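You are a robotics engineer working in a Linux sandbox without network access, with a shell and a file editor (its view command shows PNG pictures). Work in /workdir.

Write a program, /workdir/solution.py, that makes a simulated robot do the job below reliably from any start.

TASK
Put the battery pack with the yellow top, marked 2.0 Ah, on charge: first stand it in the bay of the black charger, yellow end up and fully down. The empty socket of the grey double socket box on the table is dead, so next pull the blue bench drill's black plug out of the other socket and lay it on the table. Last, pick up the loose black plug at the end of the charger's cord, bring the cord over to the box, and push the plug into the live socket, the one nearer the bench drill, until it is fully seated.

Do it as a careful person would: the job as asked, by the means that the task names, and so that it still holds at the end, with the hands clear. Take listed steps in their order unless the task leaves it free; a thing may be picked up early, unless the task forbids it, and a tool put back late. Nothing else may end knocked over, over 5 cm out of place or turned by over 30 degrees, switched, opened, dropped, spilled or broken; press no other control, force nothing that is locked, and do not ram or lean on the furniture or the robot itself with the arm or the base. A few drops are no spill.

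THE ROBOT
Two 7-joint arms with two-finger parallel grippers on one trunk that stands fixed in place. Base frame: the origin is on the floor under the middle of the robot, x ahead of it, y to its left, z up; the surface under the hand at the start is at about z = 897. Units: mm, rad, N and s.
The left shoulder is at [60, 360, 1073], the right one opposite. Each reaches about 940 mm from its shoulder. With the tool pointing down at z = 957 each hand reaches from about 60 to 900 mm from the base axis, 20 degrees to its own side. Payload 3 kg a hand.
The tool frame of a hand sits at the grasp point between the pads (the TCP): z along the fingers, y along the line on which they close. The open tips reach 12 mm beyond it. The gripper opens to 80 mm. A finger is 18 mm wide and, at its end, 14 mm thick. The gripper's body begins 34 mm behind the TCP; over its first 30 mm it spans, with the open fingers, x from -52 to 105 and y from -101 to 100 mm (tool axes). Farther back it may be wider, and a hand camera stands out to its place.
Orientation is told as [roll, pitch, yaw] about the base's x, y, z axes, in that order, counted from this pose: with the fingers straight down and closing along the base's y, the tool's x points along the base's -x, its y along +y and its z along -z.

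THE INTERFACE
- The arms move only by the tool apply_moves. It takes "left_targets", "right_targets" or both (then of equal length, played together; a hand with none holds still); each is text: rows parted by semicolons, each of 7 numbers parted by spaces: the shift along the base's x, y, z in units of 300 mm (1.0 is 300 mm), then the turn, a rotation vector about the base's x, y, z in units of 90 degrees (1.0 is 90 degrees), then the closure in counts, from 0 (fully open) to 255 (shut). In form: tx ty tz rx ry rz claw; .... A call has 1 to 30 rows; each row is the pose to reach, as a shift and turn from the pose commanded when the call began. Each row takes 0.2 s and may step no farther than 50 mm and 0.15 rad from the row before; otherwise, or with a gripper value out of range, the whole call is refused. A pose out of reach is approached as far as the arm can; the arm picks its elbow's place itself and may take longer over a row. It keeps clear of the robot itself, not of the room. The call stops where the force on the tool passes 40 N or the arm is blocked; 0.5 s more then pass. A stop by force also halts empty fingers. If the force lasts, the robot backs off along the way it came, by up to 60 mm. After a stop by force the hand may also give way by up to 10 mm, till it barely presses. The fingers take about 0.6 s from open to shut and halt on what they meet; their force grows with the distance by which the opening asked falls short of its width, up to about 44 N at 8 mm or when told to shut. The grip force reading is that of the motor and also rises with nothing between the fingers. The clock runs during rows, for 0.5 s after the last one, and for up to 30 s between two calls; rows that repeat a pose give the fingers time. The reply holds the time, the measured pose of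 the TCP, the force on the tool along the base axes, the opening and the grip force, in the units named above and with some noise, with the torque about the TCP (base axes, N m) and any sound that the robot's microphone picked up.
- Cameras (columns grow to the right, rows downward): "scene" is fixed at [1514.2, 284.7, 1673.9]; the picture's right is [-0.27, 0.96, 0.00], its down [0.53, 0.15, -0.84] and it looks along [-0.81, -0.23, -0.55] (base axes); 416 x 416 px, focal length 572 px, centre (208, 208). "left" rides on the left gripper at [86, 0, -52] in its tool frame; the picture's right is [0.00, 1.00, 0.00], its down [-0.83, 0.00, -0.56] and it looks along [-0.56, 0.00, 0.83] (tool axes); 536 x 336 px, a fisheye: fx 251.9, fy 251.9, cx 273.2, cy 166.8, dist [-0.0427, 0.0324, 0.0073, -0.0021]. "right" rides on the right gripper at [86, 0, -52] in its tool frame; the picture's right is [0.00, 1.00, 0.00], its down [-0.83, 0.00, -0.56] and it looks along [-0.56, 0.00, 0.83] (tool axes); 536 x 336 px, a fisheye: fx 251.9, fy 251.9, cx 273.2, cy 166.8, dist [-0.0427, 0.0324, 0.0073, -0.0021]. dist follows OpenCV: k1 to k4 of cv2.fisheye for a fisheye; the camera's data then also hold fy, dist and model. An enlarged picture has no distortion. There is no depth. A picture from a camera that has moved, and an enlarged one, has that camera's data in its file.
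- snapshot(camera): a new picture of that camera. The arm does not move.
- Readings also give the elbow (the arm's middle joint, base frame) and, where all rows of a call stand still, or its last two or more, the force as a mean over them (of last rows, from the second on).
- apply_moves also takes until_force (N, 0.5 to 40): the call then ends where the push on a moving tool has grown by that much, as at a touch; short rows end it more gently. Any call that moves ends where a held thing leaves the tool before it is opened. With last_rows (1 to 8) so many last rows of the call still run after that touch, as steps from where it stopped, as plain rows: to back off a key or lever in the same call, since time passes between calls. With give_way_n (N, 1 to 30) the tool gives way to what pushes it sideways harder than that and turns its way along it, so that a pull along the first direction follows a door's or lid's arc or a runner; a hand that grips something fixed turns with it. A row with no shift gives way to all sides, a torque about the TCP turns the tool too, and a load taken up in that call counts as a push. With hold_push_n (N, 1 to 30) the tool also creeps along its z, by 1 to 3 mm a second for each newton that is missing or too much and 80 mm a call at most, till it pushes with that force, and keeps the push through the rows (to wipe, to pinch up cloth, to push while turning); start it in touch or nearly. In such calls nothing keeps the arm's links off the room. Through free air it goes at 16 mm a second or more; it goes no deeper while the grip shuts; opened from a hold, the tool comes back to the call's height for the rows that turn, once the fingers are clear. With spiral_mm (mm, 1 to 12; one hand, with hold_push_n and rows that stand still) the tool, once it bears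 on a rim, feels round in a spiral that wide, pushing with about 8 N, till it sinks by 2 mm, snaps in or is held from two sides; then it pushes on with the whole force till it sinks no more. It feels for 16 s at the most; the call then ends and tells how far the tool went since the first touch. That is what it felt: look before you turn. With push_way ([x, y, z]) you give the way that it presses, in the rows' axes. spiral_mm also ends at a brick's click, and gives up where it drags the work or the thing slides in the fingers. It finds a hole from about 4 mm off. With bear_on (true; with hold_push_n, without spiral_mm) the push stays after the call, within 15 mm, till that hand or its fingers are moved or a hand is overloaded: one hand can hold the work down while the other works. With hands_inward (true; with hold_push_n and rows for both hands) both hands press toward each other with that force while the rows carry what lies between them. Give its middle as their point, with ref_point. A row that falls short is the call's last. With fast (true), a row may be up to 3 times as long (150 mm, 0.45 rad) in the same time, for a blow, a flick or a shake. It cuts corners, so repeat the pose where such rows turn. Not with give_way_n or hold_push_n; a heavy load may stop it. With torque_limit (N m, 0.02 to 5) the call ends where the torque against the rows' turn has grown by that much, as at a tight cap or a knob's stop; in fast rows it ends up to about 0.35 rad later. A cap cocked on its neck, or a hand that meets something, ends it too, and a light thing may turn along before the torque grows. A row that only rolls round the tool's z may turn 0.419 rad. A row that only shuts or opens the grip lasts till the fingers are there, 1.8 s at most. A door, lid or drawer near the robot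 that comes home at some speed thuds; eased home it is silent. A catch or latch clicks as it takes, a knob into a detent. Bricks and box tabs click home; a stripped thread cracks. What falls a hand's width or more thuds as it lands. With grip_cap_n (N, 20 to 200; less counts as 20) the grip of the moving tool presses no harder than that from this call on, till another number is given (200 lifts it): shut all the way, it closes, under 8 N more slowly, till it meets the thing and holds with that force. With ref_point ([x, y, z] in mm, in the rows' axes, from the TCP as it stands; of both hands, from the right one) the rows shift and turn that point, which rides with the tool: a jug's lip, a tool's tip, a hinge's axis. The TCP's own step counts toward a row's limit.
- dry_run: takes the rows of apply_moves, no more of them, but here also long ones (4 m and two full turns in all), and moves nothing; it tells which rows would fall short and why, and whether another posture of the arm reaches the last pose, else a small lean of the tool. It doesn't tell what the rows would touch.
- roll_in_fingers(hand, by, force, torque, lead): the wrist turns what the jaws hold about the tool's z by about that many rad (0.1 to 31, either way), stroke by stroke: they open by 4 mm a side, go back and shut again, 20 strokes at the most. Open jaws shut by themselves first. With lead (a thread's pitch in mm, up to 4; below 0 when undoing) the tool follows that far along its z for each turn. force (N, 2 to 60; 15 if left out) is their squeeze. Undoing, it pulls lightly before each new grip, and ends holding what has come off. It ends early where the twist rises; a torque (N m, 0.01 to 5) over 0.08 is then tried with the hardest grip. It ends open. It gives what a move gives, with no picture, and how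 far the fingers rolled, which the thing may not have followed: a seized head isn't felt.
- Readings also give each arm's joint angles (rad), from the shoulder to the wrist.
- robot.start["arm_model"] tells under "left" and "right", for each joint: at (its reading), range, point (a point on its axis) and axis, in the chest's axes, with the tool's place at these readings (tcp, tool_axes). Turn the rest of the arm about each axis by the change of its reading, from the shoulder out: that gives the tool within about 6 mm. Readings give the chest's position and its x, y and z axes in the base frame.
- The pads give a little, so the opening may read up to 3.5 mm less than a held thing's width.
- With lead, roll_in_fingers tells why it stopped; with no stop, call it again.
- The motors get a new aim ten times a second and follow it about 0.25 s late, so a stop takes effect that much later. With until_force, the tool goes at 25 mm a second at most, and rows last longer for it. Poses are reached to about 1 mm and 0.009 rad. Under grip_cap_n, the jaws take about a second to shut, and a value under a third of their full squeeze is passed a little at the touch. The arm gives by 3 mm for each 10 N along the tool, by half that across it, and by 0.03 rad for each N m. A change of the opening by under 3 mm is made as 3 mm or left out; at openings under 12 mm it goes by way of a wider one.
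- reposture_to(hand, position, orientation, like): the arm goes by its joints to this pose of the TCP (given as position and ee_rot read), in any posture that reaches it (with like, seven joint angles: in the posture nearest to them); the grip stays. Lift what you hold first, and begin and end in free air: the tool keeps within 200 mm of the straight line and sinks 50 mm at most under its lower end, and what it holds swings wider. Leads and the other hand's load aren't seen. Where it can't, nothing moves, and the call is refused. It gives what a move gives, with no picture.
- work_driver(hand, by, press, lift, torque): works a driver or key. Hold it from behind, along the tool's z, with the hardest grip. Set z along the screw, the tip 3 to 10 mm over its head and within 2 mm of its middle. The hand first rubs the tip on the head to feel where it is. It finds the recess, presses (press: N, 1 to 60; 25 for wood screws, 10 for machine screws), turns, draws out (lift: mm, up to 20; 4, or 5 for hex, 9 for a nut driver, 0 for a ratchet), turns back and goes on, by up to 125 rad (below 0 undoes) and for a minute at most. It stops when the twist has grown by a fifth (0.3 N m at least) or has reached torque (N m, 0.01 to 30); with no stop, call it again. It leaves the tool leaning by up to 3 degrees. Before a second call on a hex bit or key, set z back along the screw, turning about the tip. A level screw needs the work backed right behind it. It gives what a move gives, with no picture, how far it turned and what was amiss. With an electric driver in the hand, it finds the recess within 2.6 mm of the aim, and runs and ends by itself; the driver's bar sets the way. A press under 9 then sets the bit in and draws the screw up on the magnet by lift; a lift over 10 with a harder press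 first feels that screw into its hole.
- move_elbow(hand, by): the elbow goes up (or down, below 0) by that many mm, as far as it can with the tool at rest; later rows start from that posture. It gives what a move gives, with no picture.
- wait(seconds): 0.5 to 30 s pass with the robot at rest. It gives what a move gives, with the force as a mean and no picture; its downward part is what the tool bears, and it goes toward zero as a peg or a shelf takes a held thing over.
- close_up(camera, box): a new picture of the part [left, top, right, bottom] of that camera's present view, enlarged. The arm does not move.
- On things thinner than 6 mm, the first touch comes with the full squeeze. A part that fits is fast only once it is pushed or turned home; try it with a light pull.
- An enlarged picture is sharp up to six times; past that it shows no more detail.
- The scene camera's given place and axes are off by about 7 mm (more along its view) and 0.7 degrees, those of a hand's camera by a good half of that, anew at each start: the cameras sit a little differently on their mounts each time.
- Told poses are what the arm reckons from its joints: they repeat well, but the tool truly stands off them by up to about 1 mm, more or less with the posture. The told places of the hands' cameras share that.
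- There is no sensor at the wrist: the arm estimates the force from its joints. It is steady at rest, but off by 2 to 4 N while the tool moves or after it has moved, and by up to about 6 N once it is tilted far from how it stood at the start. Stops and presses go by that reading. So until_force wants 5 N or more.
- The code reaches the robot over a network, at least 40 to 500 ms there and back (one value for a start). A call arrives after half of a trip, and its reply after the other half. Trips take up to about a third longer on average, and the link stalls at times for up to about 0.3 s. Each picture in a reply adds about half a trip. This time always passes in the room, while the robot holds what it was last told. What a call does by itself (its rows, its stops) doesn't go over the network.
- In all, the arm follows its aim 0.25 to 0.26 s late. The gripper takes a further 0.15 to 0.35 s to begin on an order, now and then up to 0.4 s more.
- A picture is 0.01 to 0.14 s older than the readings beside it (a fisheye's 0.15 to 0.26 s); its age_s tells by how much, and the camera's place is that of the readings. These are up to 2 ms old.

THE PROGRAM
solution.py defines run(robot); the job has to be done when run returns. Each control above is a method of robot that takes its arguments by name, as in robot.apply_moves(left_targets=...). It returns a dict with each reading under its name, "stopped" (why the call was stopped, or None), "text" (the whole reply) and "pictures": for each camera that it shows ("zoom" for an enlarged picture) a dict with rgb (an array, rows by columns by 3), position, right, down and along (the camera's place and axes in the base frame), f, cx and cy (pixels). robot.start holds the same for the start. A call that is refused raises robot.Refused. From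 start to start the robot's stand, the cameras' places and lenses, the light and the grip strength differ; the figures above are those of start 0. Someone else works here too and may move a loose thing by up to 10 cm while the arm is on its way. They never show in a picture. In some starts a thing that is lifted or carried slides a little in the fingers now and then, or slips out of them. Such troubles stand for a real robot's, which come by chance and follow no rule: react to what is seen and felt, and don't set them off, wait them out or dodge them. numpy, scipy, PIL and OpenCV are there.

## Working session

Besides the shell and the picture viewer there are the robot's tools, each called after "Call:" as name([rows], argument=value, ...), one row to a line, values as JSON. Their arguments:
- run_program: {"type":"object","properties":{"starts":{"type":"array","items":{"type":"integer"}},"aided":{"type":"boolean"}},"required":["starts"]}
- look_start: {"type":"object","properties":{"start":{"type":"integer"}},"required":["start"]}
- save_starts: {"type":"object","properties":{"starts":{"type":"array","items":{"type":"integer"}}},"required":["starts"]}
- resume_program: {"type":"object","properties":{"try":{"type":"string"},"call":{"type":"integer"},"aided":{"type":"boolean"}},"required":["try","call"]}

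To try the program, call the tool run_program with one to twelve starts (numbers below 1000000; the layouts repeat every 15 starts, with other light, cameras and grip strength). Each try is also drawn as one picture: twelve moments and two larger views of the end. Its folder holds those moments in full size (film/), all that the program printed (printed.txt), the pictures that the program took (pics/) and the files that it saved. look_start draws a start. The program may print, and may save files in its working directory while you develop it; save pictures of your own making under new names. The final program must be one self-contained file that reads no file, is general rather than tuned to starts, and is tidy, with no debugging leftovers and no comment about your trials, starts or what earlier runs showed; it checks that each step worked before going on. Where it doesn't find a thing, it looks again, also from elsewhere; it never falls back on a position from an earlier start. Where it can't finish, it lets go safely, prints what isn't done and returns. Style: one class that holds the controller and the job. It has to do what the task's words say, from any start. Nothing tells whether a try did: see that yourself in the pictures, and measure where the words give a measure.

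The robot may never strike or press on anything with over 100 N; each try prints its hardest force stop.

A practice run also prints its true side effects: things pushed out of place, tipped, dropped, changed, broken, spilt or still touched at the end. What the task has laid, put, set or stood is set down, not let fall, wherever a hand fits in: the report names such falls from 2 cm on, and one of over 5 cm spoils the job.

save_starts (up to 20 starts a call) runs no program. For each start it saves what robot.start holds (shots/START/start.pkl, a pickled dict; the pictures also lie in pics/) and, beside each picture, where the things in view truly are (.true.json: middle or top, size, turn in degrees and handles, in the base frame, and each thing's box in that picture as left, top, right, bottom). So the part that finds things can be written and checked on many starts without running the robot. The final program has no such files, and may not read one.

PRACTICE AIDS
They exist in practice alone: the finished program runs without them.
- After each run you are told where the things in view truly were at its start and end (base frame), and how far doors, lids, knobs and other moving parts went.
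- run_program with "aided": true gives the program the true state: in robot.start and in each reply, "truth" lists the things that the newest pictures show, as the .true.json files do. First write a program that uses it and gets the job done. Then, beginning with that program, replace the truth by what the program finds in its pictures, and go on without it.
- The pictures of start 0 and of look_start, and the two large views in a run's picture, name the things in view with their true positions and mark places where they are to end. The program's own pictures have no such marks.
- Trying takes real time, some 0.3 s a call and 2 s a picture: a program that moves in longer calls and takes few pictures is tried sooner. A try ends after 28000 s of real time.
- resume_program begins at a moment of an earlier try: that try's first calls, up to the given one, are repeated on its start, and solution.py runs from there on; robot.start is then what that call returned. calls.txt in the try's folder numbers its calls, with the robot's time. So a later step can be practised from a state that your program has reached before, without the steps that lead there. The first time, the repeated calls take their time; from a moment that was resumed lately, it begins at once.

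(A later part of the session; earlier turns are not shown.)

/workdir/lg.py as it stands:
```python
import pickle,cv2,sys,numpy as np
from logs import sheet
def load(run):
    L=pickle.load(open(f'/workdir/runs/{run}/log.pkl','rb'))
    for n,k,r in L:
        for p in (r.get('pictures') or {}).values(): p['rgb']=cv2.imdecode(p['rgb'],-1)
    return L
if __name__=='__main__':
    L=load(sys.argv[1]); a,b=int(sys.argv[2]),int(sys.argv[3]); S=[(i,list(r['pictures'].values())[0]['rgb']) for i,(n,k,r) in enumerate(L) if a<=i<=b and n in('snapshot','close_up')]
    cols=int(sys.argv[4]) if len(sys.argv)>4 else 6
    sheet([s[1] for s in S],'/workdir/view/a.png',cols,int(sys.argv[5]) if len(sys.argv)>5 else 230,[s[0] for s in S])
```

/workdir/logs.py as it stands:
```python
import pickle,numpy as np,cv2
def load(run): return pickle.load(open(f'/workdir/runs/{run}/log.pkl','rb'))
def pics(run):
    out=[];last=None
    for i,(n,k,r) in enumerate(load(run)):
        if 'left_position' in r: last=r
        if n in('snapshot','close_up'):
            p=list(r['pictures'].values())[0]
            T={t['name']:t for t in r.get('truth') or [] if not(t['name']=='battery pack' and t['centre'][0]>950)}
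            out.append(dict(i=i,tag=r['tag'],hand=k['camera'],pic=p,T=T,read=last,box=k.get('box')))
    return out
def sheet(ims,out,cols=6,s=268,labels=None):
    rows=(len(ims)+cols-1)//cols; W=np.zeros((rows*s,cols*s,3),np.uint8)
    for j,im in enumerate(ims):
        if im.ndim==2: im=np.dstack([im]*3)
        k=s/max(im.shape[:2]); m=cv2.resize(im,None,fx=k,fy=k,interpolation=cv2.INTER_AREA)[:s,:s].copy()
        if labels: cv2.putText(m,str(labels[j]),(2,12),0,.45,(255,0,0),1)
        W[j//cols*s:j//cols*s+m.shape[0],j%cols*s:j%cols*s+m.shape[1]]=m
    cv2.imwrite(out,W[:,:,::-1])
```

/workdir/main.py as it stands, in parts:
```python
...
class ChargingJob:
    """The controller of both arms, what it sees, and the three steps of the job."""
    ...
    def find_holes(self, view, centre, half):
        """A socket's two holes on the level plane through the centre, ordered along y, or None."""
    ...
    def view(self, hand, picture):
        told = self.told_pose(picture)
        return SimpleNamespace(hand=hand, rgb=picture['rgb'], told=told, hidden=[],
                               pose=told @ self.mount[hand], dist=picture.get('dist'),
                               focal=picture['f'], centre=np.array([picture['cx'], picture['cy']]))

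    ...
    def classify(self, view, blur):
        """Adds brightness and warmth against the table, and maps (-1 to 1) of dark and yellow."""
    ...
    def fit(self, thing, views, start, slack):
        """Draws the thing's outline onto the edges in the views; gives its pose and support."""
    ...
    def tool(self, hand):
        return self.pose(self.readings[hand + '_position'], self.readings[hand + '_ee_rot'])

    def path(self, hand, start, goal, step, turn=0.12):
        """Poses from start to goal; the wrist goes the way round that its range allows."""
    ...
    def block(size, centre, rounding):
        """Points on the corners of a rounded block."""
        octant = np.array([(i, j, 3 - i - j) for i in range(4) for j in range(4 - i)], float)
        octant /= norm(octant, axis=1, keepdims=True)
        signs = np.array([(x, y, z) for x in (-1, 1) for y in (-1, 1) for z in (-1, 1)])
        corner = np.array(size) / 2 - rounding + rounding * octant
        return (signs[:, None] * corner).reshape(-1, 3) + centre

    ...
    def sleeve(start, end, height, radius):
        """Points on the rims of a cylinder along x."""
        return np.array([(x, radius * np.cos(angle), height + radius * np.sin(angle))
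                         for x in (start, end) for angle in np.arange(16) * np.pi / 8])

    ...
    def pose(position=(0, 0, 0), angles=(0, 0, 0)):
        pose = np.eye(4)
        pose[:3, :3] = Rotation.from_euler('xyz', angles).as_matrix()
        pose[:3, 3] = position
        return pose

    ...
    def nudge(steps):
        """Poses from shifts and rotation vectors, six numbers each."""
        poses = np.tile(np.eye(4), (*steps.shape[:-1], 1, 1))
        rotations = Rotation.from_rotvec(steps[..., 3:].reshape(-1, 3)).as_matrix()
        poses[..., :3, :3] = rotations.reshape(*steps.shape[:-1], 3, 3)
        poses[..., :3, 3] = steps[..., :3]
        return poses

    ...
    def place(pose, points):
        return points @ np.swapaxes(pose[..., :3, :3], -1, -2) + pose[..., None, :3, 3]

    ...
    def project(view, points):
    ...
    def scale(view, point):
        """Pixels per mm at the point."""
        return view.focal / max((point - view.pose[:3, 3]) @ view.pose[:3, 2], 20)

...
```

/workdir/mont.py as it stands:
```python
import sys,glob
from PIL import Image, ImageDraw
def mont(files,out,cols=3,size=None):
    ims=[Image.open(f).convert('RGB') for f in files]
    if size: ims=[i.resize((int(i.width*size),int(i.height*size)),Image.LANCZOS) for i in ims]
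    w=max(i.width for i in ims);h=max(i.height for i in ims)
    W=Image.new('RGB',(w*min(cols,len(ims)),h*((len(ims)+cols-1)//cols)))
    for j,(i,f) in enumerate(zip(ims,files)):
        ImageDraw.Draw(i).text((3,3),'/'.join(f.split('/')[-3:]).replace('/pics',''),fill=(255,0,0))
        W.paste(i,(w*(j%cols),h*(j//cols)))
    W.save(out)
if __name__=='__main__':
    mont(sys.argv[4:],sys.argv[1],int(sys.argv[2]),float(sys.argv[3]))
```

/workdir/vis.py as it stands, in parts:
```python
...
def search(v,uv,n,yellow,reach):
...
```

Call:
run_program(starts=[1,2,3,4,5,6], aided=true)

```text
start 1: the program ran to its end; ended at 276 s after 194 calls; force stops 0; side effects: none; picture: runs/010_start1/film.png
truly, at the start (base frame, mm): battery pack middle [460.0, 270.0, 943.0], turned 90.0 degrees; charger bay top [630.0, 170.0, 918.0], turned 90.0 degrees; drill plug middle [750.0, -140.0, 955.0], turned -90.0 degrees; charger plug middle [483.0, -69.0, 919.0], turned 91.0 degrees; socket middle [750.0, -140.0, 940.0], turned 90.0 degrees; battery charger middle [647.0, 170.0, 922.0], turned 90.0 degrees; drill cord middle [720.0, -245.0, 966.0]; charger cord middle [486.0, 12.0, 905.0]; wooden mallet middle [640.0, -430.0, 927.0], turned 180.0 degrees; wood oil beaker middle [900.0, 290.0, 967.0], turned 99.0 degrees
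truly, at the end (base frame, mm): battery pack middle [632.0, 171.0, 963.0], turned 90.0 degrees; charger bay top [630.0, 170.0, 918.0], turned 90.0 degrees; drill plug middle [654.0, -198.0, 918.0], turned -87.0 degrees; charger plug middle [750.0, -140.0, 955.0], turned -90.0 degrees; socket middle [750.0, -140.0, 940.0], turned 90.0 degrees; wooden mallet middle [640.0, -430.0, 927.0], turned 180.0 degrees; drill cord middle [673.0, -282.0, 968.0]; battery charger middle [647.0, 170.0, 922.0], turned 90.0 degrees; safety goggles middle [500.0, 650.0, 934.0], turned 90.0 degrees
Done: the battery pack is on charge.

start 2: the program ran to its end; ended at 299 s after 221 calls; force stops 0; side effects: none; picture: runs/010_start2/film.png
truly, at the start (base frame, mm): battery pack middle [460.0, 320.0, 943.0], turned 90.0 degrees; charger bay top [630.0, 220.0, 918.0], turned 90.0 degrees; drill plug middle [750.0, -90.0, 955.0], turned -90.0 degrees; charger plug middle [483.0, -19.0, 919.0], turned 91.0 degrees; socket middle [750.0, -90.0, 940.0], turned 90.0 degrees; drill cord middle [720.0, -194.0, 966.0]; battery charger middle [647.0, 220.0, 922.0], turned 90.0 degrees; wooden mallet middle [640.0, -380.0, 927.0], turned -180.0 degrees; charger cord middle [486.0, 62.0, 905.0]
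truly, at the end (base frame, mm): battery pack middle [629.0, 220.0, 963.0], turned 90.0 degrees; charger bay top [630.0, 220.0, 918.0], turned 90.0 degrees; drill plug middle [649.0, -150.0, 918.0], turned -85.0 degrees; charger plug middle [750.0, -90.0, 955.0], turned -90.0 degrees; socket middle [750.0, -90.0, 940.0], turned 90.0 degrees; wooden mallet middle [640.0, -380.0, 927.0], turned -180.0 degrees; drill cord middle [671.0, -236.0, 969.0]; battery charger middle [647.0, 220.0, 922.0], turned 90.0 degrees; charger cord middle [528.0, 54.0, 916.0]; safety goggles middle [500.0, 700.0, 934.0], turned 90.0 degrees
Done: the battery pack is on charge.

start 3: the program ran to its end; ended at 275 s after 205 calls; force stops 0; side effects: none; picture: runs/010_start3/film.png
truly, at the start (base frame, mm): battery pack middle [510.0, 270.0, 943.0], turned 90.0 degrees; charger bay top [680.0, 170.0, 918.0], turned 90.0 degrees; drill plug middle [800.0, -140.0, 955.0], turned -90.0 degrees; charger plug middle [533.0, -69.0, 919.0], turned 91.0 degrees; socket middle [800.0, -140.0, 940.0], turned 90.0 degrees; wooden mallet middle [690.0, -430.0, 927.0], turned 180.0 degrees; drill cord middle [770.0, -245.0, 966.0]; battery charger middle [697.0, 170.0, 922.0], turned 90.0 degrees; charger cord middle [536.0, 12.0, 905.0]; wood oil beaker middle [950.0, 290.0, 967.0], turned 99.0 degrees; brush pot middle [940.0, 430.0, 952.0], turned 114.0 degrees
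truly, at the end (base frame, mm): battery pack middle [681.0, 170.0, 963.0], turned 91.0 degrees; charger bay top [680.0, 170.0, 918.0], turned 90.0 degrees; drill plug middle [700.0, -201.0, 918.0], turned -87.0 degrees; charger plug middle [800.0, -140.0, 955.0], turned -90.0 degrees; socket middle [800.0, -140.0, 940.0], turned 90.0 degrees; wooden mallet middle [690.0, -430.0, 927.0], turned 180.0 degrees; drill cord middle [721.0, -285.0, 969.0]; safety goggles middle [550.0, 650.0, 934.0], turned 90.0 degrees; battery charger middle [697.0, 170.0, 922.0], turned 90.0 degrees
Done: the battery pack is on charge.

start 4: the program ran to its end; ended at 301 s after 223 calls; force stops 0; side effects: none; picture: runs/010_start4/film.png
truly, at the start (base frame, mm): battery pack middle [460.0, 270.0, 943.0], turned 90.0 degrees; charger bay top [630.0, 170.0, 918.0], turned 90.0 degrees; drill plug middle [750.0, -140.0, 955.0], turned -90.0 degrees; charger plug middle [483.0, -69.0, 919.0], turned 91.0 degrees; socket middle [750.0, -140.0, 940.0], turned 90.0 degrees; drill cord middle [720.0, -244.0, 966.0]; battery charger middle [647.0, 170.0, 922.0], turned 90.0 degrees; wooden mallet middle [640.0, -430.0, 927.0], turned -180.0 degrees; charger cord middle [486.0, 12.0, 905.0]
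truly, at the end (base frame, mm): battery pack middle [631.0, 170.0, 963.0], turned 90.0 degrees; charger bay top [630.0, 170.0, 918.0], turned 90.0 degrees; drill plug middle [645.0, -202.0, 918.0], turned -86.0 degrees; charger plug middle [750.0, -139.0, 955.0], turned -90.0 degrees; socket middle [750.0, -140.0, 940.0], turned 90.0 degrees; wooden mallet middle [640.0, -430.0, 927.0], turned -180.0 degrees; drill cord middle [669.0, -286.0, 969.0]; battery charger middle [647.0, 170.0, 922.0], turned 90.0 degrees; safety goggles middle [500.0, 650.0, 934.0], turned 90.0 degrees
Done: the battery pack is on charge.

start 5: the program ran to its end; ended at 394 s after 287 calls; force stops 0; side effects: none; picture: runs/010_start5/film.png
truly, at the start (base frame, mm): battery pack middle [460.0, 320.0, 943.0], turned 90.0 degrees; charger bay top [630.0, 220.0, 918.0], turned 90.0 degrees; drill plug middle [750.0, -90.0, 955.0], turned -90.0 degrees; charger plug middle [483.0, -19.0, 919.0], turned 91.0 degrees; socket middle [750.0, -90.0, 940.0], turned 90.0 degrees; battery charger middle [647.0, 220.0, 922.0], turned 90.0 degrees; charger cord middle [486.0, 62.0, 905.0]; drill cord middle [720.0, -194.0, 966.0]; wooden mallet middle [640.0, -380.0, 927.0], turned -180.0 degrees
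truly, at the end (base frame, mm): battery pack middle [629.0, 220.0, 963.0], turned 90.0 degrees; charger bay top [630.0, 220.0, 918.0], turned 90.0 degrees; drill plug middle [641.0, -153.0, 918.0], turned -98.0 degrees; charger plug middle [750.0, -90.0, 955.0], turned -90.0 degrees; socket middle [750.0, -90.0, 940.0], turned 90.0 degrees; wooden mallet middle [640.0, -380.0, 927.0], turned -180.0 degrees; drill cord middle [660.0, -219.0, 971.0]; battery charger middle [647.0, 220.0, 922.0], turned 90.0 degrees; charger cord middle [528.0, 55.0, 916.0]; safety goggles middle [500.0, 700.0, 934.0], turned 90.0 degrees
Done: the battery pack is on charge.

start 6: the program ran to its end; ended at 340 s after 322 calls; force stops 0; side effects: none; picture: runs/010_start6/film.png
truly, at the start (base frame, mm): battery pack middle [510.0, 270.0, 943.0], turned 90.0 degrees; charger bay top [680.0, 170.0, 918.0], turned 90.0 degrees; drill plug middle [800.0, -140.0, 955.0], turned -90.0 degrees; charger plug middle [533.0, -69.0, 919.0], turned 91.0 degrees; socket middle [800.0, -140.0, 940.0], turned 90.0 degrees; charger cord middle [536.0, 12.0, 905.0]; battery charger middle [697.0, 170.0, 922.0], turned 90.0 degrees; drill cord middle [770.0, -245.0, 966.0]; wooden mallet middle [690.0, -430.0, 927.0], turned 180.0 degrees
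truly, at the end (base frame, mm): battery pack middle [681.0, 170.0, 963.0], turned 89.0 degrees; charger bay top [680.0, 170.0, 918.0], turned 90.0 degrees; drill plug middle [693.0, -202.0, 918.0], turned -86.0 degrees; charger plug middle [800.0, -140.0, 955.0], turned -90.0 degrees; socket middle [800.0, -140.0, 940.0], turned 90.0 degrees; wooden mallet middle [690.0, -430.0, 927.0], turned 180.0 degrees; drill cord middle [720.0, -286.0, 969.0]; safety goggles middle [550.0, 650.0, 934.0], turned 90.0 degrees; battery charger middle [697.0, 170.0, 922.0], turned 90.0 degrees
Done: the battery pack is on charge.
```

```bash
cd /workdir; cat > odd.py <<'E'
import sys,re,glob,ast
for d in sorted(glob.glob(f'/workdir/runs/{sys.argv[1]}*'),key=lambda s:int(s.split('start')[-1])):
    L=open(d+'/trace.txt').read().splitlines(); print('==',d.split('/')[-1],L[-1].strip())
    for l in L:
        w=l.split(); odd=False
        if len(w)<3 or not w[0].isdigit(): print(l); continue
        if 'False' in l or 'press_home' in l or 'left the tool' in l or 'thud' in l or ('.'==w[2] and 'changed by' not in l and 'pop' not in l): odd=True
        m=re.search(r'ERR (\[.*?\])',l)
        if m and max(map(abs,ast.literal_eval(m[1])))>2.2: odd=True
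        m=re.search(r' ([01]\.\d\d) ',l)
        if m and float(m[1])<.62: odd=True
        if w[2]=='measure_hold' and w[3]=='True':
            p,a=[ast.literal_eval(x) for x in re.findall(r'\[.*?\]',l)[:2]]
            if abs(p[0])>2.5 or min(abs(p[2]+24),abs(p[2]+3))>2.5 or max(map(abs,a))>4: odd=True
        if w[2]=='choose_hold' and '[0, 0, 0]' not in l: odd=True
        if w[2]=='lower' and not -2<float(w[3])<12: odd=True
        if odd: print(l[:150])
E
python odd.py 010
```

```text
== 010_start1 194  275.7 end
  90  120.0 inspect charger 0.56 [630.1, 170.1, 897.4] [0, 0, 0] ERR [0.5, 0.1, -0.2] tilt 0 yaw 90.0
== 010_start2 221  299.0 end
  70   87.7 measure_hold True 0.83 [-1.0, 0.3, -47.3] [0, 1, 0] ERR [0.4, -0.1, 0.8] tilt 0 yaw 90.0
  73   91.4 measure_hold True 0.88 [-0.2, -0.0, -47.7] [0, 0, 0] ERR [0.6, -0.1, -0.1] tilt 0 yaw 90.0
 170  221.0    . right [482.8, -31.2, 974.3] op 11.1 the held thing left the tool; the commanded p | None
 172  226.3 measure_hold False 0.94 
 172  226.3 pick False
== 010_start3 205  274.4 end
  90  115.4 inspect charger 0.57 [679.8, 168.1, 897.7] [-1, 0, 0] ERR [0.2, -1.7, 0.1] tilt 0 yaw 90.0
 102  128.5 inspect battery pack 0.59 [680.2, 167.6, 964.3] [-2, 2, 0] ERR [-0.8, -2.4, 1.3] tilt 1 yaw 91.0
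 177  236.9 lower 18.3
== 010_start4 223  300.4 end
  64   80.7 still_there False 0.14 ERR [-83.2, -27.5, 0.1] tilt 0 yaw 87.0
  64   80.7 pick False
 119  150.1 inspect charger 0.59 [630.0, 170.5, 897.1] [0, 0, 0] ERR [0.3, 0.5, -0.4] tilt 0 yaw 90.0
 131  163.5 inspect battery pack 0.60 [629.5, 169.6, 963.3] [-2, 3, 0] ERR [-1.5, -0.4, 0.3] tilt 1 yaw 90.0
== 010_start5 287  393.5 end
  68   88.0    . left [459.5, 319.6, 1020.6] op 20.7 the held thing left the tool; the commanded p | None
  70   94.4 measure_hold False 0.80 
  70   94.4 pick False
  99  130.3 still_there False 0.07 ERR [33.1, -69.0, 0.9] tilt 0 yaw 90.0
  99  130.3 pick False
 133  175.6 measure_hold True 0.83 [-0.5, -0.1, -46.0] [0, 1, 2] ERR [-0.6, -0.7, 1.1] tilt 0 yaw 92.0
 136  180.3 measure_hold True 0.80 [-0.1, 0.1, -46.1] [0, 1, 2] ERR [0.1, -0.9, 0.4] tilt 0 yaw 90.0
 191  251.6    . right [714.7, -111.4, 1011.7] op 0.0 the held thing left the tool; the commanded p | None
 193  258.0 measure_hold False 0.95 
== 010_start6 322  339.5 end
  50   53.1 inspect charger 0.47 [680.5, 169.7, 897.2] [0, 0, 0] ERR [0.8, -0.3, -0.3] tilt 0 yaw 90.0
  68   63.4 inspect charger 0.15 [995.3, 273.6, 896.6] [1, 0, -177] ERR [281.0, 102.9, -0.9] tilt 0 yaw 90.0
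  79   75.8 inspect charger 0.56 [680.8, 169.2, 897.0] [0, 0, 0] ERR [1.2, -0.9, -0.5] tilt 0 yaw 90.0
  90   86.7 inspect battery pack 0.77 [510.3, 269.3, 945.5] [0, -1, 0] ERR [0.3, -0.7, 2.5] tilt 0 yaw 90.0
 120  123.3 inspect charger 0.55 [680.7, 169.8, 897.5] [0, 0, 0] ERR [0.9, -0.3, 0.0] tilt 0 yaw 90.0
 135  133.5 inspect charger 0.13 [929.1, 594.9, 896.4] [0, 0, -166] ERR [215.2, 420.5, -1.2] tilt 0 yaw 90.0
 144  144.2 inspect charger 0.50 [680.6, 169.8, 897.6] [0, 0, 0] ERR [0.9, -0.2, 0.1] tilt 0 yaw 90.0
 155  155.5 inspect charger 0.54 [680.8, 169.7, 897.6] [0, 0, 0] ERR [1.1, -0.3, 0.1] tilt 0 yaw 90.0
 173  165.5 inspect charger 0.14 [967.8, 330.6, 896.1] [0, 0, 92] ERR [270.2, 178.0, -1.5] tilt 0 yaw 90.0
 182  175.7 inspect charger 0.48 [680.2, 169.5, 897.6] [0, 0, 0] ERR [0.5, -0.5, 0.1] tilt 0 yaw 90.0
 193  187.1 inspect charger 0.51 [680.8, 169.8, 897.5] [0, 0, 0] ERR [1.1, -0.3, 0.1] tilt 0 yaw 90.0
 202  197.0 inspect charger 0.47 [680.7, 169.2, 897.7] [0, 0, 0] ERR [1.0, -0.8, 0.2] tilt 0 yaw 90.0
 213  207.9 inspect charger 0.59 [680.4, 169.4, 897.5] [0, 0, 0] ERR [0.7, -0.6, -0.0] tilt 0 yaw 90.0
 225  218.8 inspect battery pack 0.66 [680.1, 168.9, 965.5] [-2, 3, -1] ERR [-0.9, -1.1, 2.5] tilt 1 yaw 89.0
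 239  233.0 inspect drill's plug 0.89 [799.8, -139.9, 962.0] [1, 0, 1] ERR [-0.2, 0.2, -2.5] tilt 0 yaw -90.0
 244  239.6 still_there True 0.94 ERR [-0.4, 0.7, -2.4] tilt 0 yaw -90.0
```

```bash
cd /workdir; grep -h calibrate runs/010_start{1,2,3,4,5,6}/trace.txt; python lg.py 010_start6 5 70 8 220; cp view/a.png view/b.png; python lg.py 010_start3 5 38 10 176; python mont.py view/c.png 1 1 view/b.png view/a.png; python - <<'E'
import sys; sys.path.insert(0,'/workdir')
import lg
L=lg.load('010_start6')
for i,(n,k,r) in enumerate(L[:42]): print(i,n,r['text'][:110] if n=='dry_run' else (r.get('left_position'),r.get('right_position')))
E
```

```text
  21   24.8 calibrate left [750.1, -19.8, 951.2] [0, 0, 0] mount [-1.9, -3.0, 6.4]
  37   45.5 calibrate right [750.2, -20.6, 950.4] [0, 0, 0] mount [0.0, -1.3, -1.7]
  21   21.7 calibrate left [750.1, 30.3, 951.5] [0, 0, 0] mount [-0.9, -1.8, -6.6]
  38   42.0 calibrate right [750.1, 30.5, 951.0] [0, 0, 0] mount [-1.2, -3.7, -5.0]
  21   25.0 calibrate left [799.7, -21.4, 951.4] [0, 0, 0] mount [-1.2, -1.1, -0.9]
  37   45.2 calibrate right [799.3, -19.3, 950.3] [0, 0, 0] mount [-3.7, 2.3, -0.5]
  21   24.5 calibrate left [749.9, -19.5, 951.0] [0, 0, 0] mount [0.7, -2.0, -1.4]
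  37   44.2 calibrate right [750.0, -19.6, 950.9] [0, 0, 0] mount [-5.2, -2.7, -5.7]
  21   23.4 calibrate left [749.8, 29.9, 951.6] [0, 0, 0] mount [-3.4, 3.4, -4.6]
  37   44.5 calibrate right [750.3, 29.9, 950.5] [0, 0, 0] mount [2.3, -1.7, -2.0]
  21   21.0 calibrate left [800.1, -20.5, 952.2] [0, 0, 0] mount [0.6, -0.4, -6.7]
  38   39.5 calibrate right [800.0, -19.0, 949.6] [0, 0, 0] mount [-2.0, -3.7, -6.5]
0 start ([502.8, 220.1, 1199.3], [501.8, -174.3, 1187.7])
1 apply_moves ([450.0, 359.6, 1197.0], [501.7, -174.2, 1187.7])
2 apply_moves ([450.0, 359.7, 1197.0], [530.1, -160.5, 1196.3])
3 snapshot (None, None)
4 close_up (None, None)
5 close_up (None, None)
6 close_up (None, None)
7 dry_run every row is in reach
8 apply_moves ([631.2, 63.5, 1116.7], [529.9, -160.4, 1196.7])
9 close_up (None, None)
10 dry_run every row is in reach
11 apply_moves ([659.1, -35.1, 1078.3], [529.9, -160.6, 1196.7])
12 close_up (None, None)
13 dry_run every row is in reach
14 apply_moves ([731.3, -5.1, 1078.1], [530.1, -160.0, 1196.7])
15 close_up (None, None)
16 dry_run every row is in reach
17 apply_moves ([746.9, 26.2, 1077.6], [530.1, -160.3, 1196.7])
18 close_up (None, None)
19 dry_run every row is in reach
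20 apply_moves ([735.9, 98.2, 1077.9], [530.1, -160.2, 1196.7])
21 close_up (None, None)
22 apply_moves ([736.3, 98.8, 1083.8], [530.1, -160.1, 1196.7])
23 apply_moves ([449.7, 359.9, 1198.7], [530.0, -159.8, 1196.6])
24 dry_run every row is in reach
25 apply_moves ([450.0, 360.1, 1198.6], [631.4, -97.2, 1118.7])
26 close_up (None, None)
27 dry_run every row is in reach
28 apply_moves ([449.9, 360.1, 1198.7], [726.6, -137.8, 1060.1])
29 close_up (None, None)
30 dry_run every row is in reach
31 apply_moves ([449.8, 360.1, 1198.7], [746.4, -64.2, 1078.1])
32 close_up (None, None)
33 dry_run every row is in reach
34 apply_moves ([449.9, 359.9, 1198.7], [729.9, -31.1, 1078.7])
35 close_up (None, None)
36 dry_run every row is in reach
37 apply_moves ([449.9, 360.0, 1198.7], [667.6, 4.1, 1060.8])
38 close_up (None, None)
39 apply_moves ([450.0, 359.7, 1198.7], [449.9, -359.3, 1196.0])
40 apply_moves ([480.2, 260.3, 1196.3], [449.8, -359.5, 1196.2])
41 snapshot (None, None)
```

View /workdir/view/c.png

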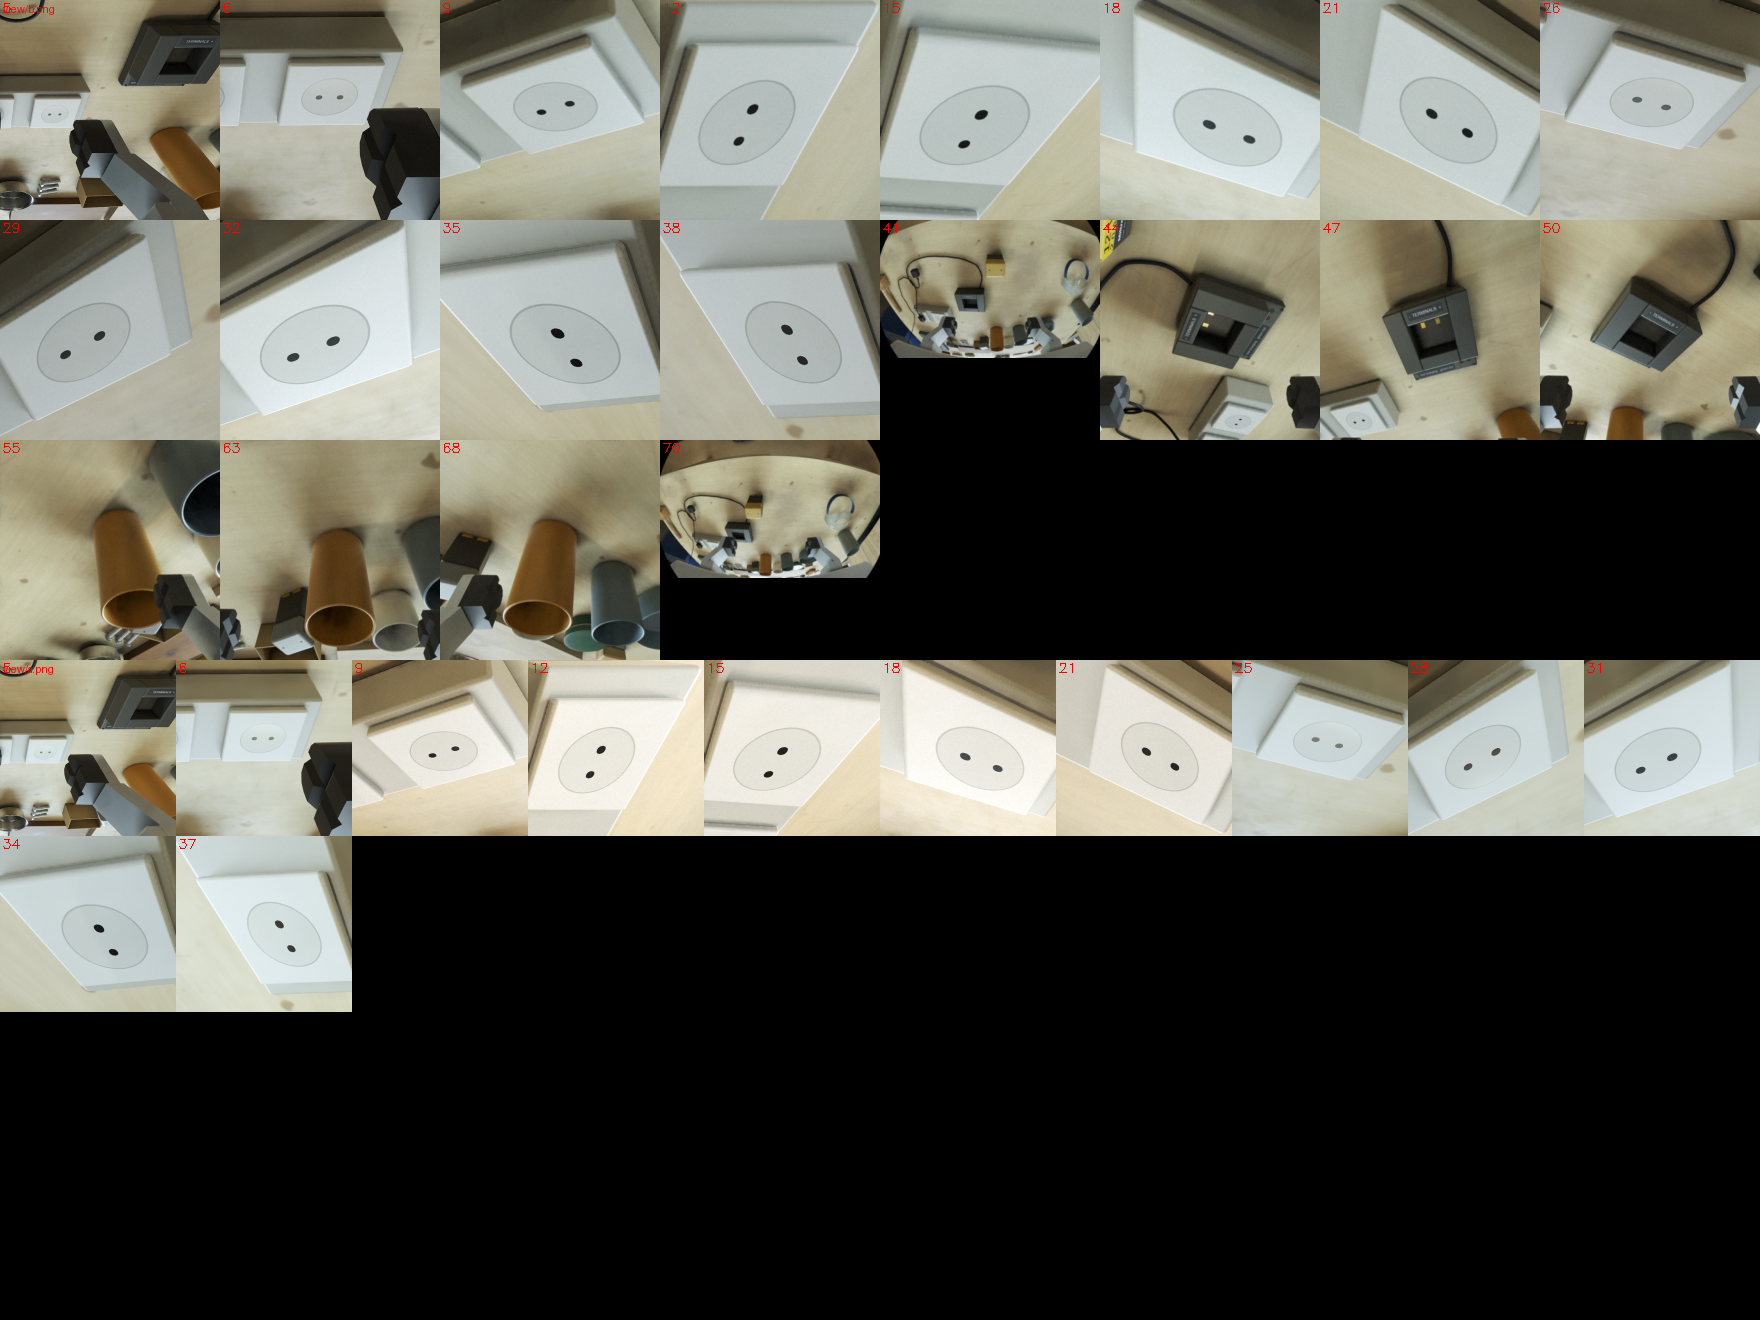

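```bash
cd /workdir; cat > replay.py <<'E'
import sys,pickle,numpy as np,lg,importlib
class Refused(Exception): pass
class End(BaseException): pass
class Replay:
    Refused=Refused
    def __init__(s,L): s.L=L; s.start=L[0][2]; s.i=0
    def __getattr__(s,name):
        def g(**k):
            s.i+=1
            if s.i>=len(s.L) or s.L[s.i][0]!=name: raise End(f'diverged at {s.i} {name}')
            return s.L[s.i][2]
        return g
E
cat > t9.py <<'E'
from main import *; import lg,sys
np.set_printoptions(precision=2,suppress=True,linewidth=170)
class R:
    def __init__(s,st): s.start=st
for run in ['009_start0']+[f'010_start{k}' for k in range(1,7)]:
    L=lg.load(run); j=ChargingJob(R(L[0][2])); T={t['name']:t for t in L[0][2]['truth']}; S=np.array(T['socket']['centre'])+[0,120,11]
    rd=None; by={'left':[],'right':[]}
    for i,(n,k,r) in enumerate(L[:40]):
        if n=='apply_moves': rd=r
        if n=='close_up' and L[i-2][0]=='dry_run':
            h=k['camera']; v=j.view(h,r['pictures']['zoom']); j.classify(v,1.5); j.readings=rd
            by[h].append((v,j.project(v,j.find_holes(v,S,35)),(v.told-j.tool(h)@j.camera[h])[:3,3],v.focal))
    for h,ob in by.items():
        def res(x,sf):
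            H=j.place(j.pose(x[6:9],(0,0,x[9])),np.outer((-.5,.5),(0,19,0))); out=[]
            for v,px,_,f in ob:
                v.pose=v.told@j.nudge(x[:6]); v.focal=f*(1+x[10]); m=(j.project(v,H)-px)/j.scale(v,S); out+=[m.mean(0)/.25,(m[1]-m[0])/.08]
            return np.r_[np.concatenate(out),x[:6]/[4,4,6,.007,.007,.007],(x[8]-951)/1.5,x[10]/sf]
        s=''
        for sf in(1e-6,.01):
            f=least_squares(res,np.r_[np.zeros(6),S,0,0],args=(sf,),x_scale=np.r_[1,1,1,.01,.01,.01,1,1,1,.1,.01]); s+=f" | {f.x[6:9]-S} f{f.x[10]*100:.2f}% rms {np.sqrt(np.mean(f.fun[:20].reshape(5,2,2)[:,0]**2))*.25:.2f}"
        print(run,h,s,'drift',np.array([np.linalg.norm(o[2]) for o in ob]))
E
python t9.py
```

```text
009_start0 left  | [-0.47  0.14  0.37] f0.00% rms 0.15 | [-0.49  0.19  0.3 ] f0.21% rms 0.14 drift [0.35 0.51 0.48 0.84 1.02]
009_start0 right  | [ 0.11  0.21 -0.48] f-0.00% rms 0.10 | [ 0.15  0.27 -0.46] f-0.29% rms 0.10 drift [0.53 0.3  0.55 0.37 0.51]
010_start1 left  | [0.08 0.18 0.28] f0.00% rms 0.10 | [0.05 0.24 0.18] f0.32% rms 0.09 drift [0.34 0.26 0.95 0.34 0.62]
010_start1 right  | [ 0.22 -0.55 -0.62] f-0.00% rms 0.08 | [ 0.22 -0.55 -0.62] f-0.03% rms 0.08 drift [0.23 0.13 0.46 0.65 0.14]
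010_start2 left  | [0.11 0.3  0.55] f0.00% rms 0.08 | [0.09 0.33 0.51] f0.14% rms 0.08 drift [0.61 0.43 0.22 0.42 0.36]
010_start2 right  | [0.07 0.49 0.01] f-0.00% rms 0.10 | [0.07 0.5  0.01] f-0.04% rms 0.10 drift [0.59 0.39 0.81 0.45 0.31]
010_start3 left  | [-0.31 -1.39  0.41] f-0.00% rms 0.16 | [-0.28 -1.45  0.48] f-0.25% rms 0.15 drift [0.38 0.31 0.31 0.36 0.64]
010_start3 right  | [-0.66  0.71 -0.74] f-0.00% rms 0.04 | [-0.64  0.74 -0.72] f-0.16% rms 0.04 drift [0.33 0.53 0.16 0.69 0.44]
010_start4 left  | [-0.11  0.48  0.07] f0.00% rms 0.06 | [-0.12  0.5   0.03] f0.14% rms 0.06 drift [0.28 0.67 0.21 0.11 0.52]
010_start4 right  | [-0.04  0.38 -0.12] f-0.00% rms 0.16 | [-0.02  0.41 -0.1 ] f-0.18% rms 0.16 drift [0.29 0.73 1.12 0.34 0.67]
010_start5 left  | [-0.17 -0.04  0.66] f-0.00% rms 0.10 | [-0.16 -0.06  0.69] f-0.10% rms 0.10 drift [0.23 0.48 0.43 0.35 0.37]
010_start5 right  | [ 0.33 -0.05 -0.49] f-0.00% rms 0.09 | [ 0.34 -0.02 -0.48] f-0.15% rms 0.08 drift [0.55 0.5  0.38 0.91 0.42]
010_start6 left  | [ 0.1  -0.45  1.24] f-0.00% rms 0.15 | [ 0.11 -0.48  1.27] f-0.10% rms 0.15 drift [0.38 0.56 0.47 0.36 0.41]
010_start6 right  | [-0.05  1.06 -1.52] f-0.00% rms 0.41 | [ 0.01  1.14 -1.48] f-0.43% rms 0.41 drift [0.31 0.25 0.43 0.54 0.48]
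```

```bash
cd /workdir; tail -22 runs/010_start3/trace.txt | cut -c1-160; python - <<'E'
import sys; sys.path.insert(0,'/workdir')
import lg
L=lg.load('010_start3')
for i in range(172,187):
    n,k,r=L[i]; T={t['name']:t for t in r.get('truth') or []}.get('charger plug',{})
    print(i,n,r.get('right_position'),r.get('right_ee_rot'),r.get('right_ft_force'),T.get('centre'),T.get('yaw'),T.get('tilt'),k.get('until_force'))
E
```

```text
 134  176.2 release None
 134  176.2 set_down None
 148  190.8 inspect drill's plug 0.93 [702.8, -199.7, 926.4] [-1, 21, 4] ERR [-0.5, 0.9, -0.5] tilt 20 yaw -87.0
 151  196.5 measure_live_socket [800.0, -139.3, 963.6] [0, 0, 0]
 162  208.3 inspect charger's plug 0.90 [530.9, -82.3, 927.5] [1, -17, 132] ERR [-1.1, 0.6, -0.6] tilt 15 yaw 42.0
 163  208.3 choose_hold [0.0, 0.0, 3.0] [0, 0, 0] w36
 167  217.8 still_there True 0.90 ERR [-1.1, 0.2, -0.7] tilt 15 yaw 42.0
 169  221.3 still_there True 0.93 ERR [-1.2, 0.3, -0.8] tilt 15 yaw 42.0
 172  226.7 measure_hold True 0.78 [-0.3, 0.5, -3.5] [0, 2, 0] ERR [-0.3, -0.2, -0.4] tilt 15 yaw 42.0
 172  226.7 pick True
 175  232.6 measure_hold True 0.73 [-0.4, 0.7, -2.7] [1, 2, 1] ERR [-0.5, 0.8, -0.5] tilt 1 yaw -89.0
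 177  234.2    . right [800.3, -139.2, 984.6] op 35.6 the force on the tool changed by as much as w | None
 177  236.9 lower 18.3
 179  238.8 measure_hold True 0.71 [-0.6, -0.2, -2.9] [1, 2, 1] ERR [-1.3, 1.0, -0.8] tilt 2 yaw -91.0
 182  240.6 measure_hold True 0.73 [-0.4, -0.1, -2.9] [2, 2, 1] ERR [-1.1, 0.7, -0.5] tilt 1 yaw -90.0
 184  242.2    . right [799.1, -138.2, 972.8] op 35.6 the force on the tool changed by as much as w | None
 184  245.7 lower 6.3
 185  245.7    . right [799.7, -138.9, 966.7] op 35.6 the force on the tool changed by as much as w | snap
 187  253.4 release None
 187  253.4 push_into_socket True
 203  268.1 inspect charger's plug 0.88 [799.8, -138.8, 963.6] [-2, 0, 0] ERR [-0.2, 0.9, -0.9] tilt 1 yaw -90.0
 205  274.4 end
172 close_up None None None [529.0, -81.0, 991.0] 42.0 15 None
173 dry_run None None None [529.0, -81.0, 991.0] 42.0 15 None
174 apply_moves [799.9, -140.1, 1003.7] [0.004, -0.038, 0.007] [2.3, -2.9, -1.3] [801.0, -141.0, 992.0] -89.0 1 None
175 close_up None None None [800.0, -140.0, 992.0] -89.0 1 None
176 apply_moves [799.6, -139.7, 1003.3] [-0.019, -0.044, -0.012] [1.5, -3.1, -1.2] [800.0, -140.0, 991.0] -90.0 2 None
177 apply_moves [800.3, -139.2, 984.6] [-0.017, -0.043, -0.021] [0.1, -1.2, -0.3] [801.0, -140.0, 973.0] -91.0 2 10
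178 apply_moves [800.1, -139.7, 1002.6] [-0.019, -0.043, -0.021] [-0.1, -1.3, -1.3] [801.0, -141.0, 991.0] -91.0 2 None
179 close_up None None None [801.0, -141.0, 991.0] -91.0 2 None
180 dry_run None None None [801.0, -141.0, 991.0] -91.0 2 None
181 apply_moves [800.3, -139.4, 1002.9] [-0.012, -0.033, -0.011] [0.3, -0.4, -1.2] [801.0, -140.0, 991.0] -90.0 1 None
182 close_up None None None [801.0, -140.0, 991.0] -90.0 1 None
183 apply_moves [800.4, -139.5, 1002.7] [-0.033, -0.047, 0.0] [-0.2, -0.8, -1.1] [801.0, -141.0, 991.0] -89.0 3 None
184 apply_moves [799.1, -138.2, 972.8] [-0.038, -0.035, -0.005] [-3.1, 0.0, -0.8] [800.0, -139.0, 961.0] -90.0 3 10
185 apply_moves [799.7, -138.9, 966.7] [-0.026, -0.045, -0.005] [-4.6, -2.4, 1.5] [800.0, -140.0, 955.0] -90.0 1 36
186 apply_moves [799.7, -138.9, 966.6] [-0.026, -0.047, -0.005] [0.4, -0.9, 0.1] [800.0, -140.0, 955.0] -90.0 1 None
```

```bash
cd /workdir; cp main.py main_v1.py; cat > harvest.py <<'E'
"""harvest.py module runs...: replays and stores the views of each perception call"""
import sys,pickle,importlib,copy,os,numpy as np,lg,shim
from replay import *
mod=importlib.import_module(sys.argv[1]); os.makedirs('data',exist_ok=True)
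for run in sys.argv[2:]:
    L=lg.load(run); rp=Replay(L); S=[]; seen=[]
    def prepare(job):
        look=job.look
        def l2(*a,**k):
            v=look(*a,**k); seen.append(rp.i); return v
        job.look=l2
        for name in('inspect','measure_hold','still_there'):
            def mk(name,m):
                def g(thing,*a):
                    n=len(seen); before=copy.deepcopy((thing.pose,thing.held)); r=m(thing,*a)
                    if len(seen)>n:
                        S.append(dict(kind=name,name=thing.name,calls=seen[n:],before=before,args=a,after=copy.deepcopy((thing.pose,thing.held)),result=r,tool=job.tool(thing.hand),readings={k:v for k,v in job.readings.items() if k!='pictures'},mount=dict(job.mount),table=job.table,truth=job.robot.T.get(shim.NAMES[thing.name])))
                    return r
                return g
            setattr(job,name,mk(name,getattr(job,name)))
    try: shim.run(mod.ChargingJob,rp,save=False,path='/tmp/trace.txt',prepare=prepare)
    except End as e: print(e)
    pickle.dump(S,open(f'data/{run}.pkl','wb')); print(run,len(S),rp.i,len(L))
E
(python harvest.py main_v1 009_start0 010_start1 010_start2 010_start3 & python harvest.py main_v1 010_start4 010_start5 010_start6; wait) 2>&1 | grep -v Done
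cat > ds.py <<'E'
import glob,pickle,lg,numpy as np
np.set_printoptions(precision=2,suppress=True,linewidth=170)
class R:
    def __init__(s,st): s.start=st
def samples(Job,pred,pat='*'):
    for f in sorted(glob.glob(f'/workdir/data/{pat}.pkl')):
        run=f.split('/')[-1][:-4]; S=[s for s in pickle.load(open(f,'rb')) if pred(s)]
        if not S: continue
        L=lg.load(run)
        for s in S:
            j=Job(R(L[0][2])); j.mount=s['mount']; j.table=s['table']; j.readings=s['readings']
            thing={t.name:t for t in(j.battery,j.charger,j.drill_plug,j.charger_plug)}[s['name']]; vs=[]
            for i in s['calls']:
                v=j.view(thing.hand,L[i][2]['pictures']['zoom']); j.classify(v,1.5); vs.append(v)
            yield run,s,j,thing,vs
E
cat > t10.py <<'E'
from ds import *; from main import *
D=list(samples(ChargingJob,lambda s:s['kind']=='measure_hold' and 'plug' in s['name']))
print(len(D))
for dims in [(39.4,35.3,25.5,6.3,36,5.4),(40,36,26,6.3,36,5.5),(40,35.6,26,6.3,36,5.5),(40,36,26,7,36,5.5),(40,36,26,6,36,5.5),(39.7,35.6,25.7,6.3,36,5.5),(39.7,35.6,25.7,6.3,35,5.5),(39.7,35.6,25.7,6.3,37,5.5),(39.7,35.6,25.7,6.3,36,5.7)]:
    E=[]
    for run,s,j,th,vs in D:
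        th.parts=[('dark',j.block(dims[:3],(0,0,0),dims[3])),('dark',j.sleeve(-dims[4],-15,1,dims[5]))]
        pose,sup=j.fit(th,vs,s['tool']@j.pose((0,0,-3)),np.array([8,.7,8,.005,.3,.005]))
        h=inv(s['tool'])@pose; e=s['tool'][:3,:3].T@((pose@(0,0,-9.5,1))[:3]-s['truth']['centre'])
        E.append([*e,*Rotation.from_matrix(h[:3,:3]).as_euler('xyz',degrees=True),sup,(h@(0,0,-32,1))[0]])
    E=np.array(E); print(dims,E.mean(0),E.std(0))
E
python t10.py
```

```text
009_start0 23 227 228
010_start1 20 194 195
010_start2 23 221 222
010_start3 22 205 206
010_start4 23 223 224
010_start5 31 287 288
010_start6 30 322 323
31
(39.4, 35.3, 25.5, 6.3, 36, 5.4) [-0.4   0.2   0.33 -0.01  1.24  0.02  0.74 -1.  ] [0.6  0.45 3.66 0.02 1.52 0.05 0.09 0.55]
(40, 36, 26, 6.3, 36, 5.5) [ 1.71  0.24 -1.03 -0.01  0.38  0.01  0.73  1.45] [0.68 0.47 3.63 0.01 1.52 0.05 0.09 0.51]
(40, 35.6, 26, 6.3, 36, 5.5) [ 0.98  0.21 -0.59 -0.    1.03  0.02  0.73  0.46] [0.68 0.47 3.68 0.01 1.57 0.04 0.08 0.71]
(40, 36, 26, 7, 36, 5.5) [ 0.27  0.23 -0.06 -0.    0.6   0.02  0.72 -0.08] [0.78 0.45 3.86 0.01 0.65 0.04 0.09 0.67]
(40, 36, 26, 6, 36, 5.5) [ 2.19  0.24 -1.33 -0.01  0.49  0.01  0.72  1.89] [0.71 0.48 3.65 0.01 1.58 0.04 0.09 0.66]
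(39.7, 35.6, 25.7, 6.3, 36, 5.5) [ 0.59  0.2  -0.3  -0.01  0.84  0.02  0.73  0.15] [0.88 0.48 3.43 0.02 1.22 0.05 0.09 0.45]
(39.7, 35.6, 25.7, 6.3, 35, 5.5) [ 0.87  0.21 -0.49 -0.   -0.06  0.01  0.72  0.78] [0.64 0.47 3.72 0.01 1.82 0.04 0.08 0.89]
(39.7, 35.6, 25.7, 6.3, 37, 5.5) [ 0.3   0.2  -0.05 -0.    1.78  0.03  0.73 -0.51] [1.1  0.5  3.45 0.02 0.73 0.04 0.1  0.95]
(39.7, 35.6, 25.7, 6.3, 36, 5.7) [ 0.56  0.22 -0.23 -0.01  0.96  0.02  0.73  0.07] [0.75 0.46 3.78 0.01 0.84 0.03 0.09 0.57]
```

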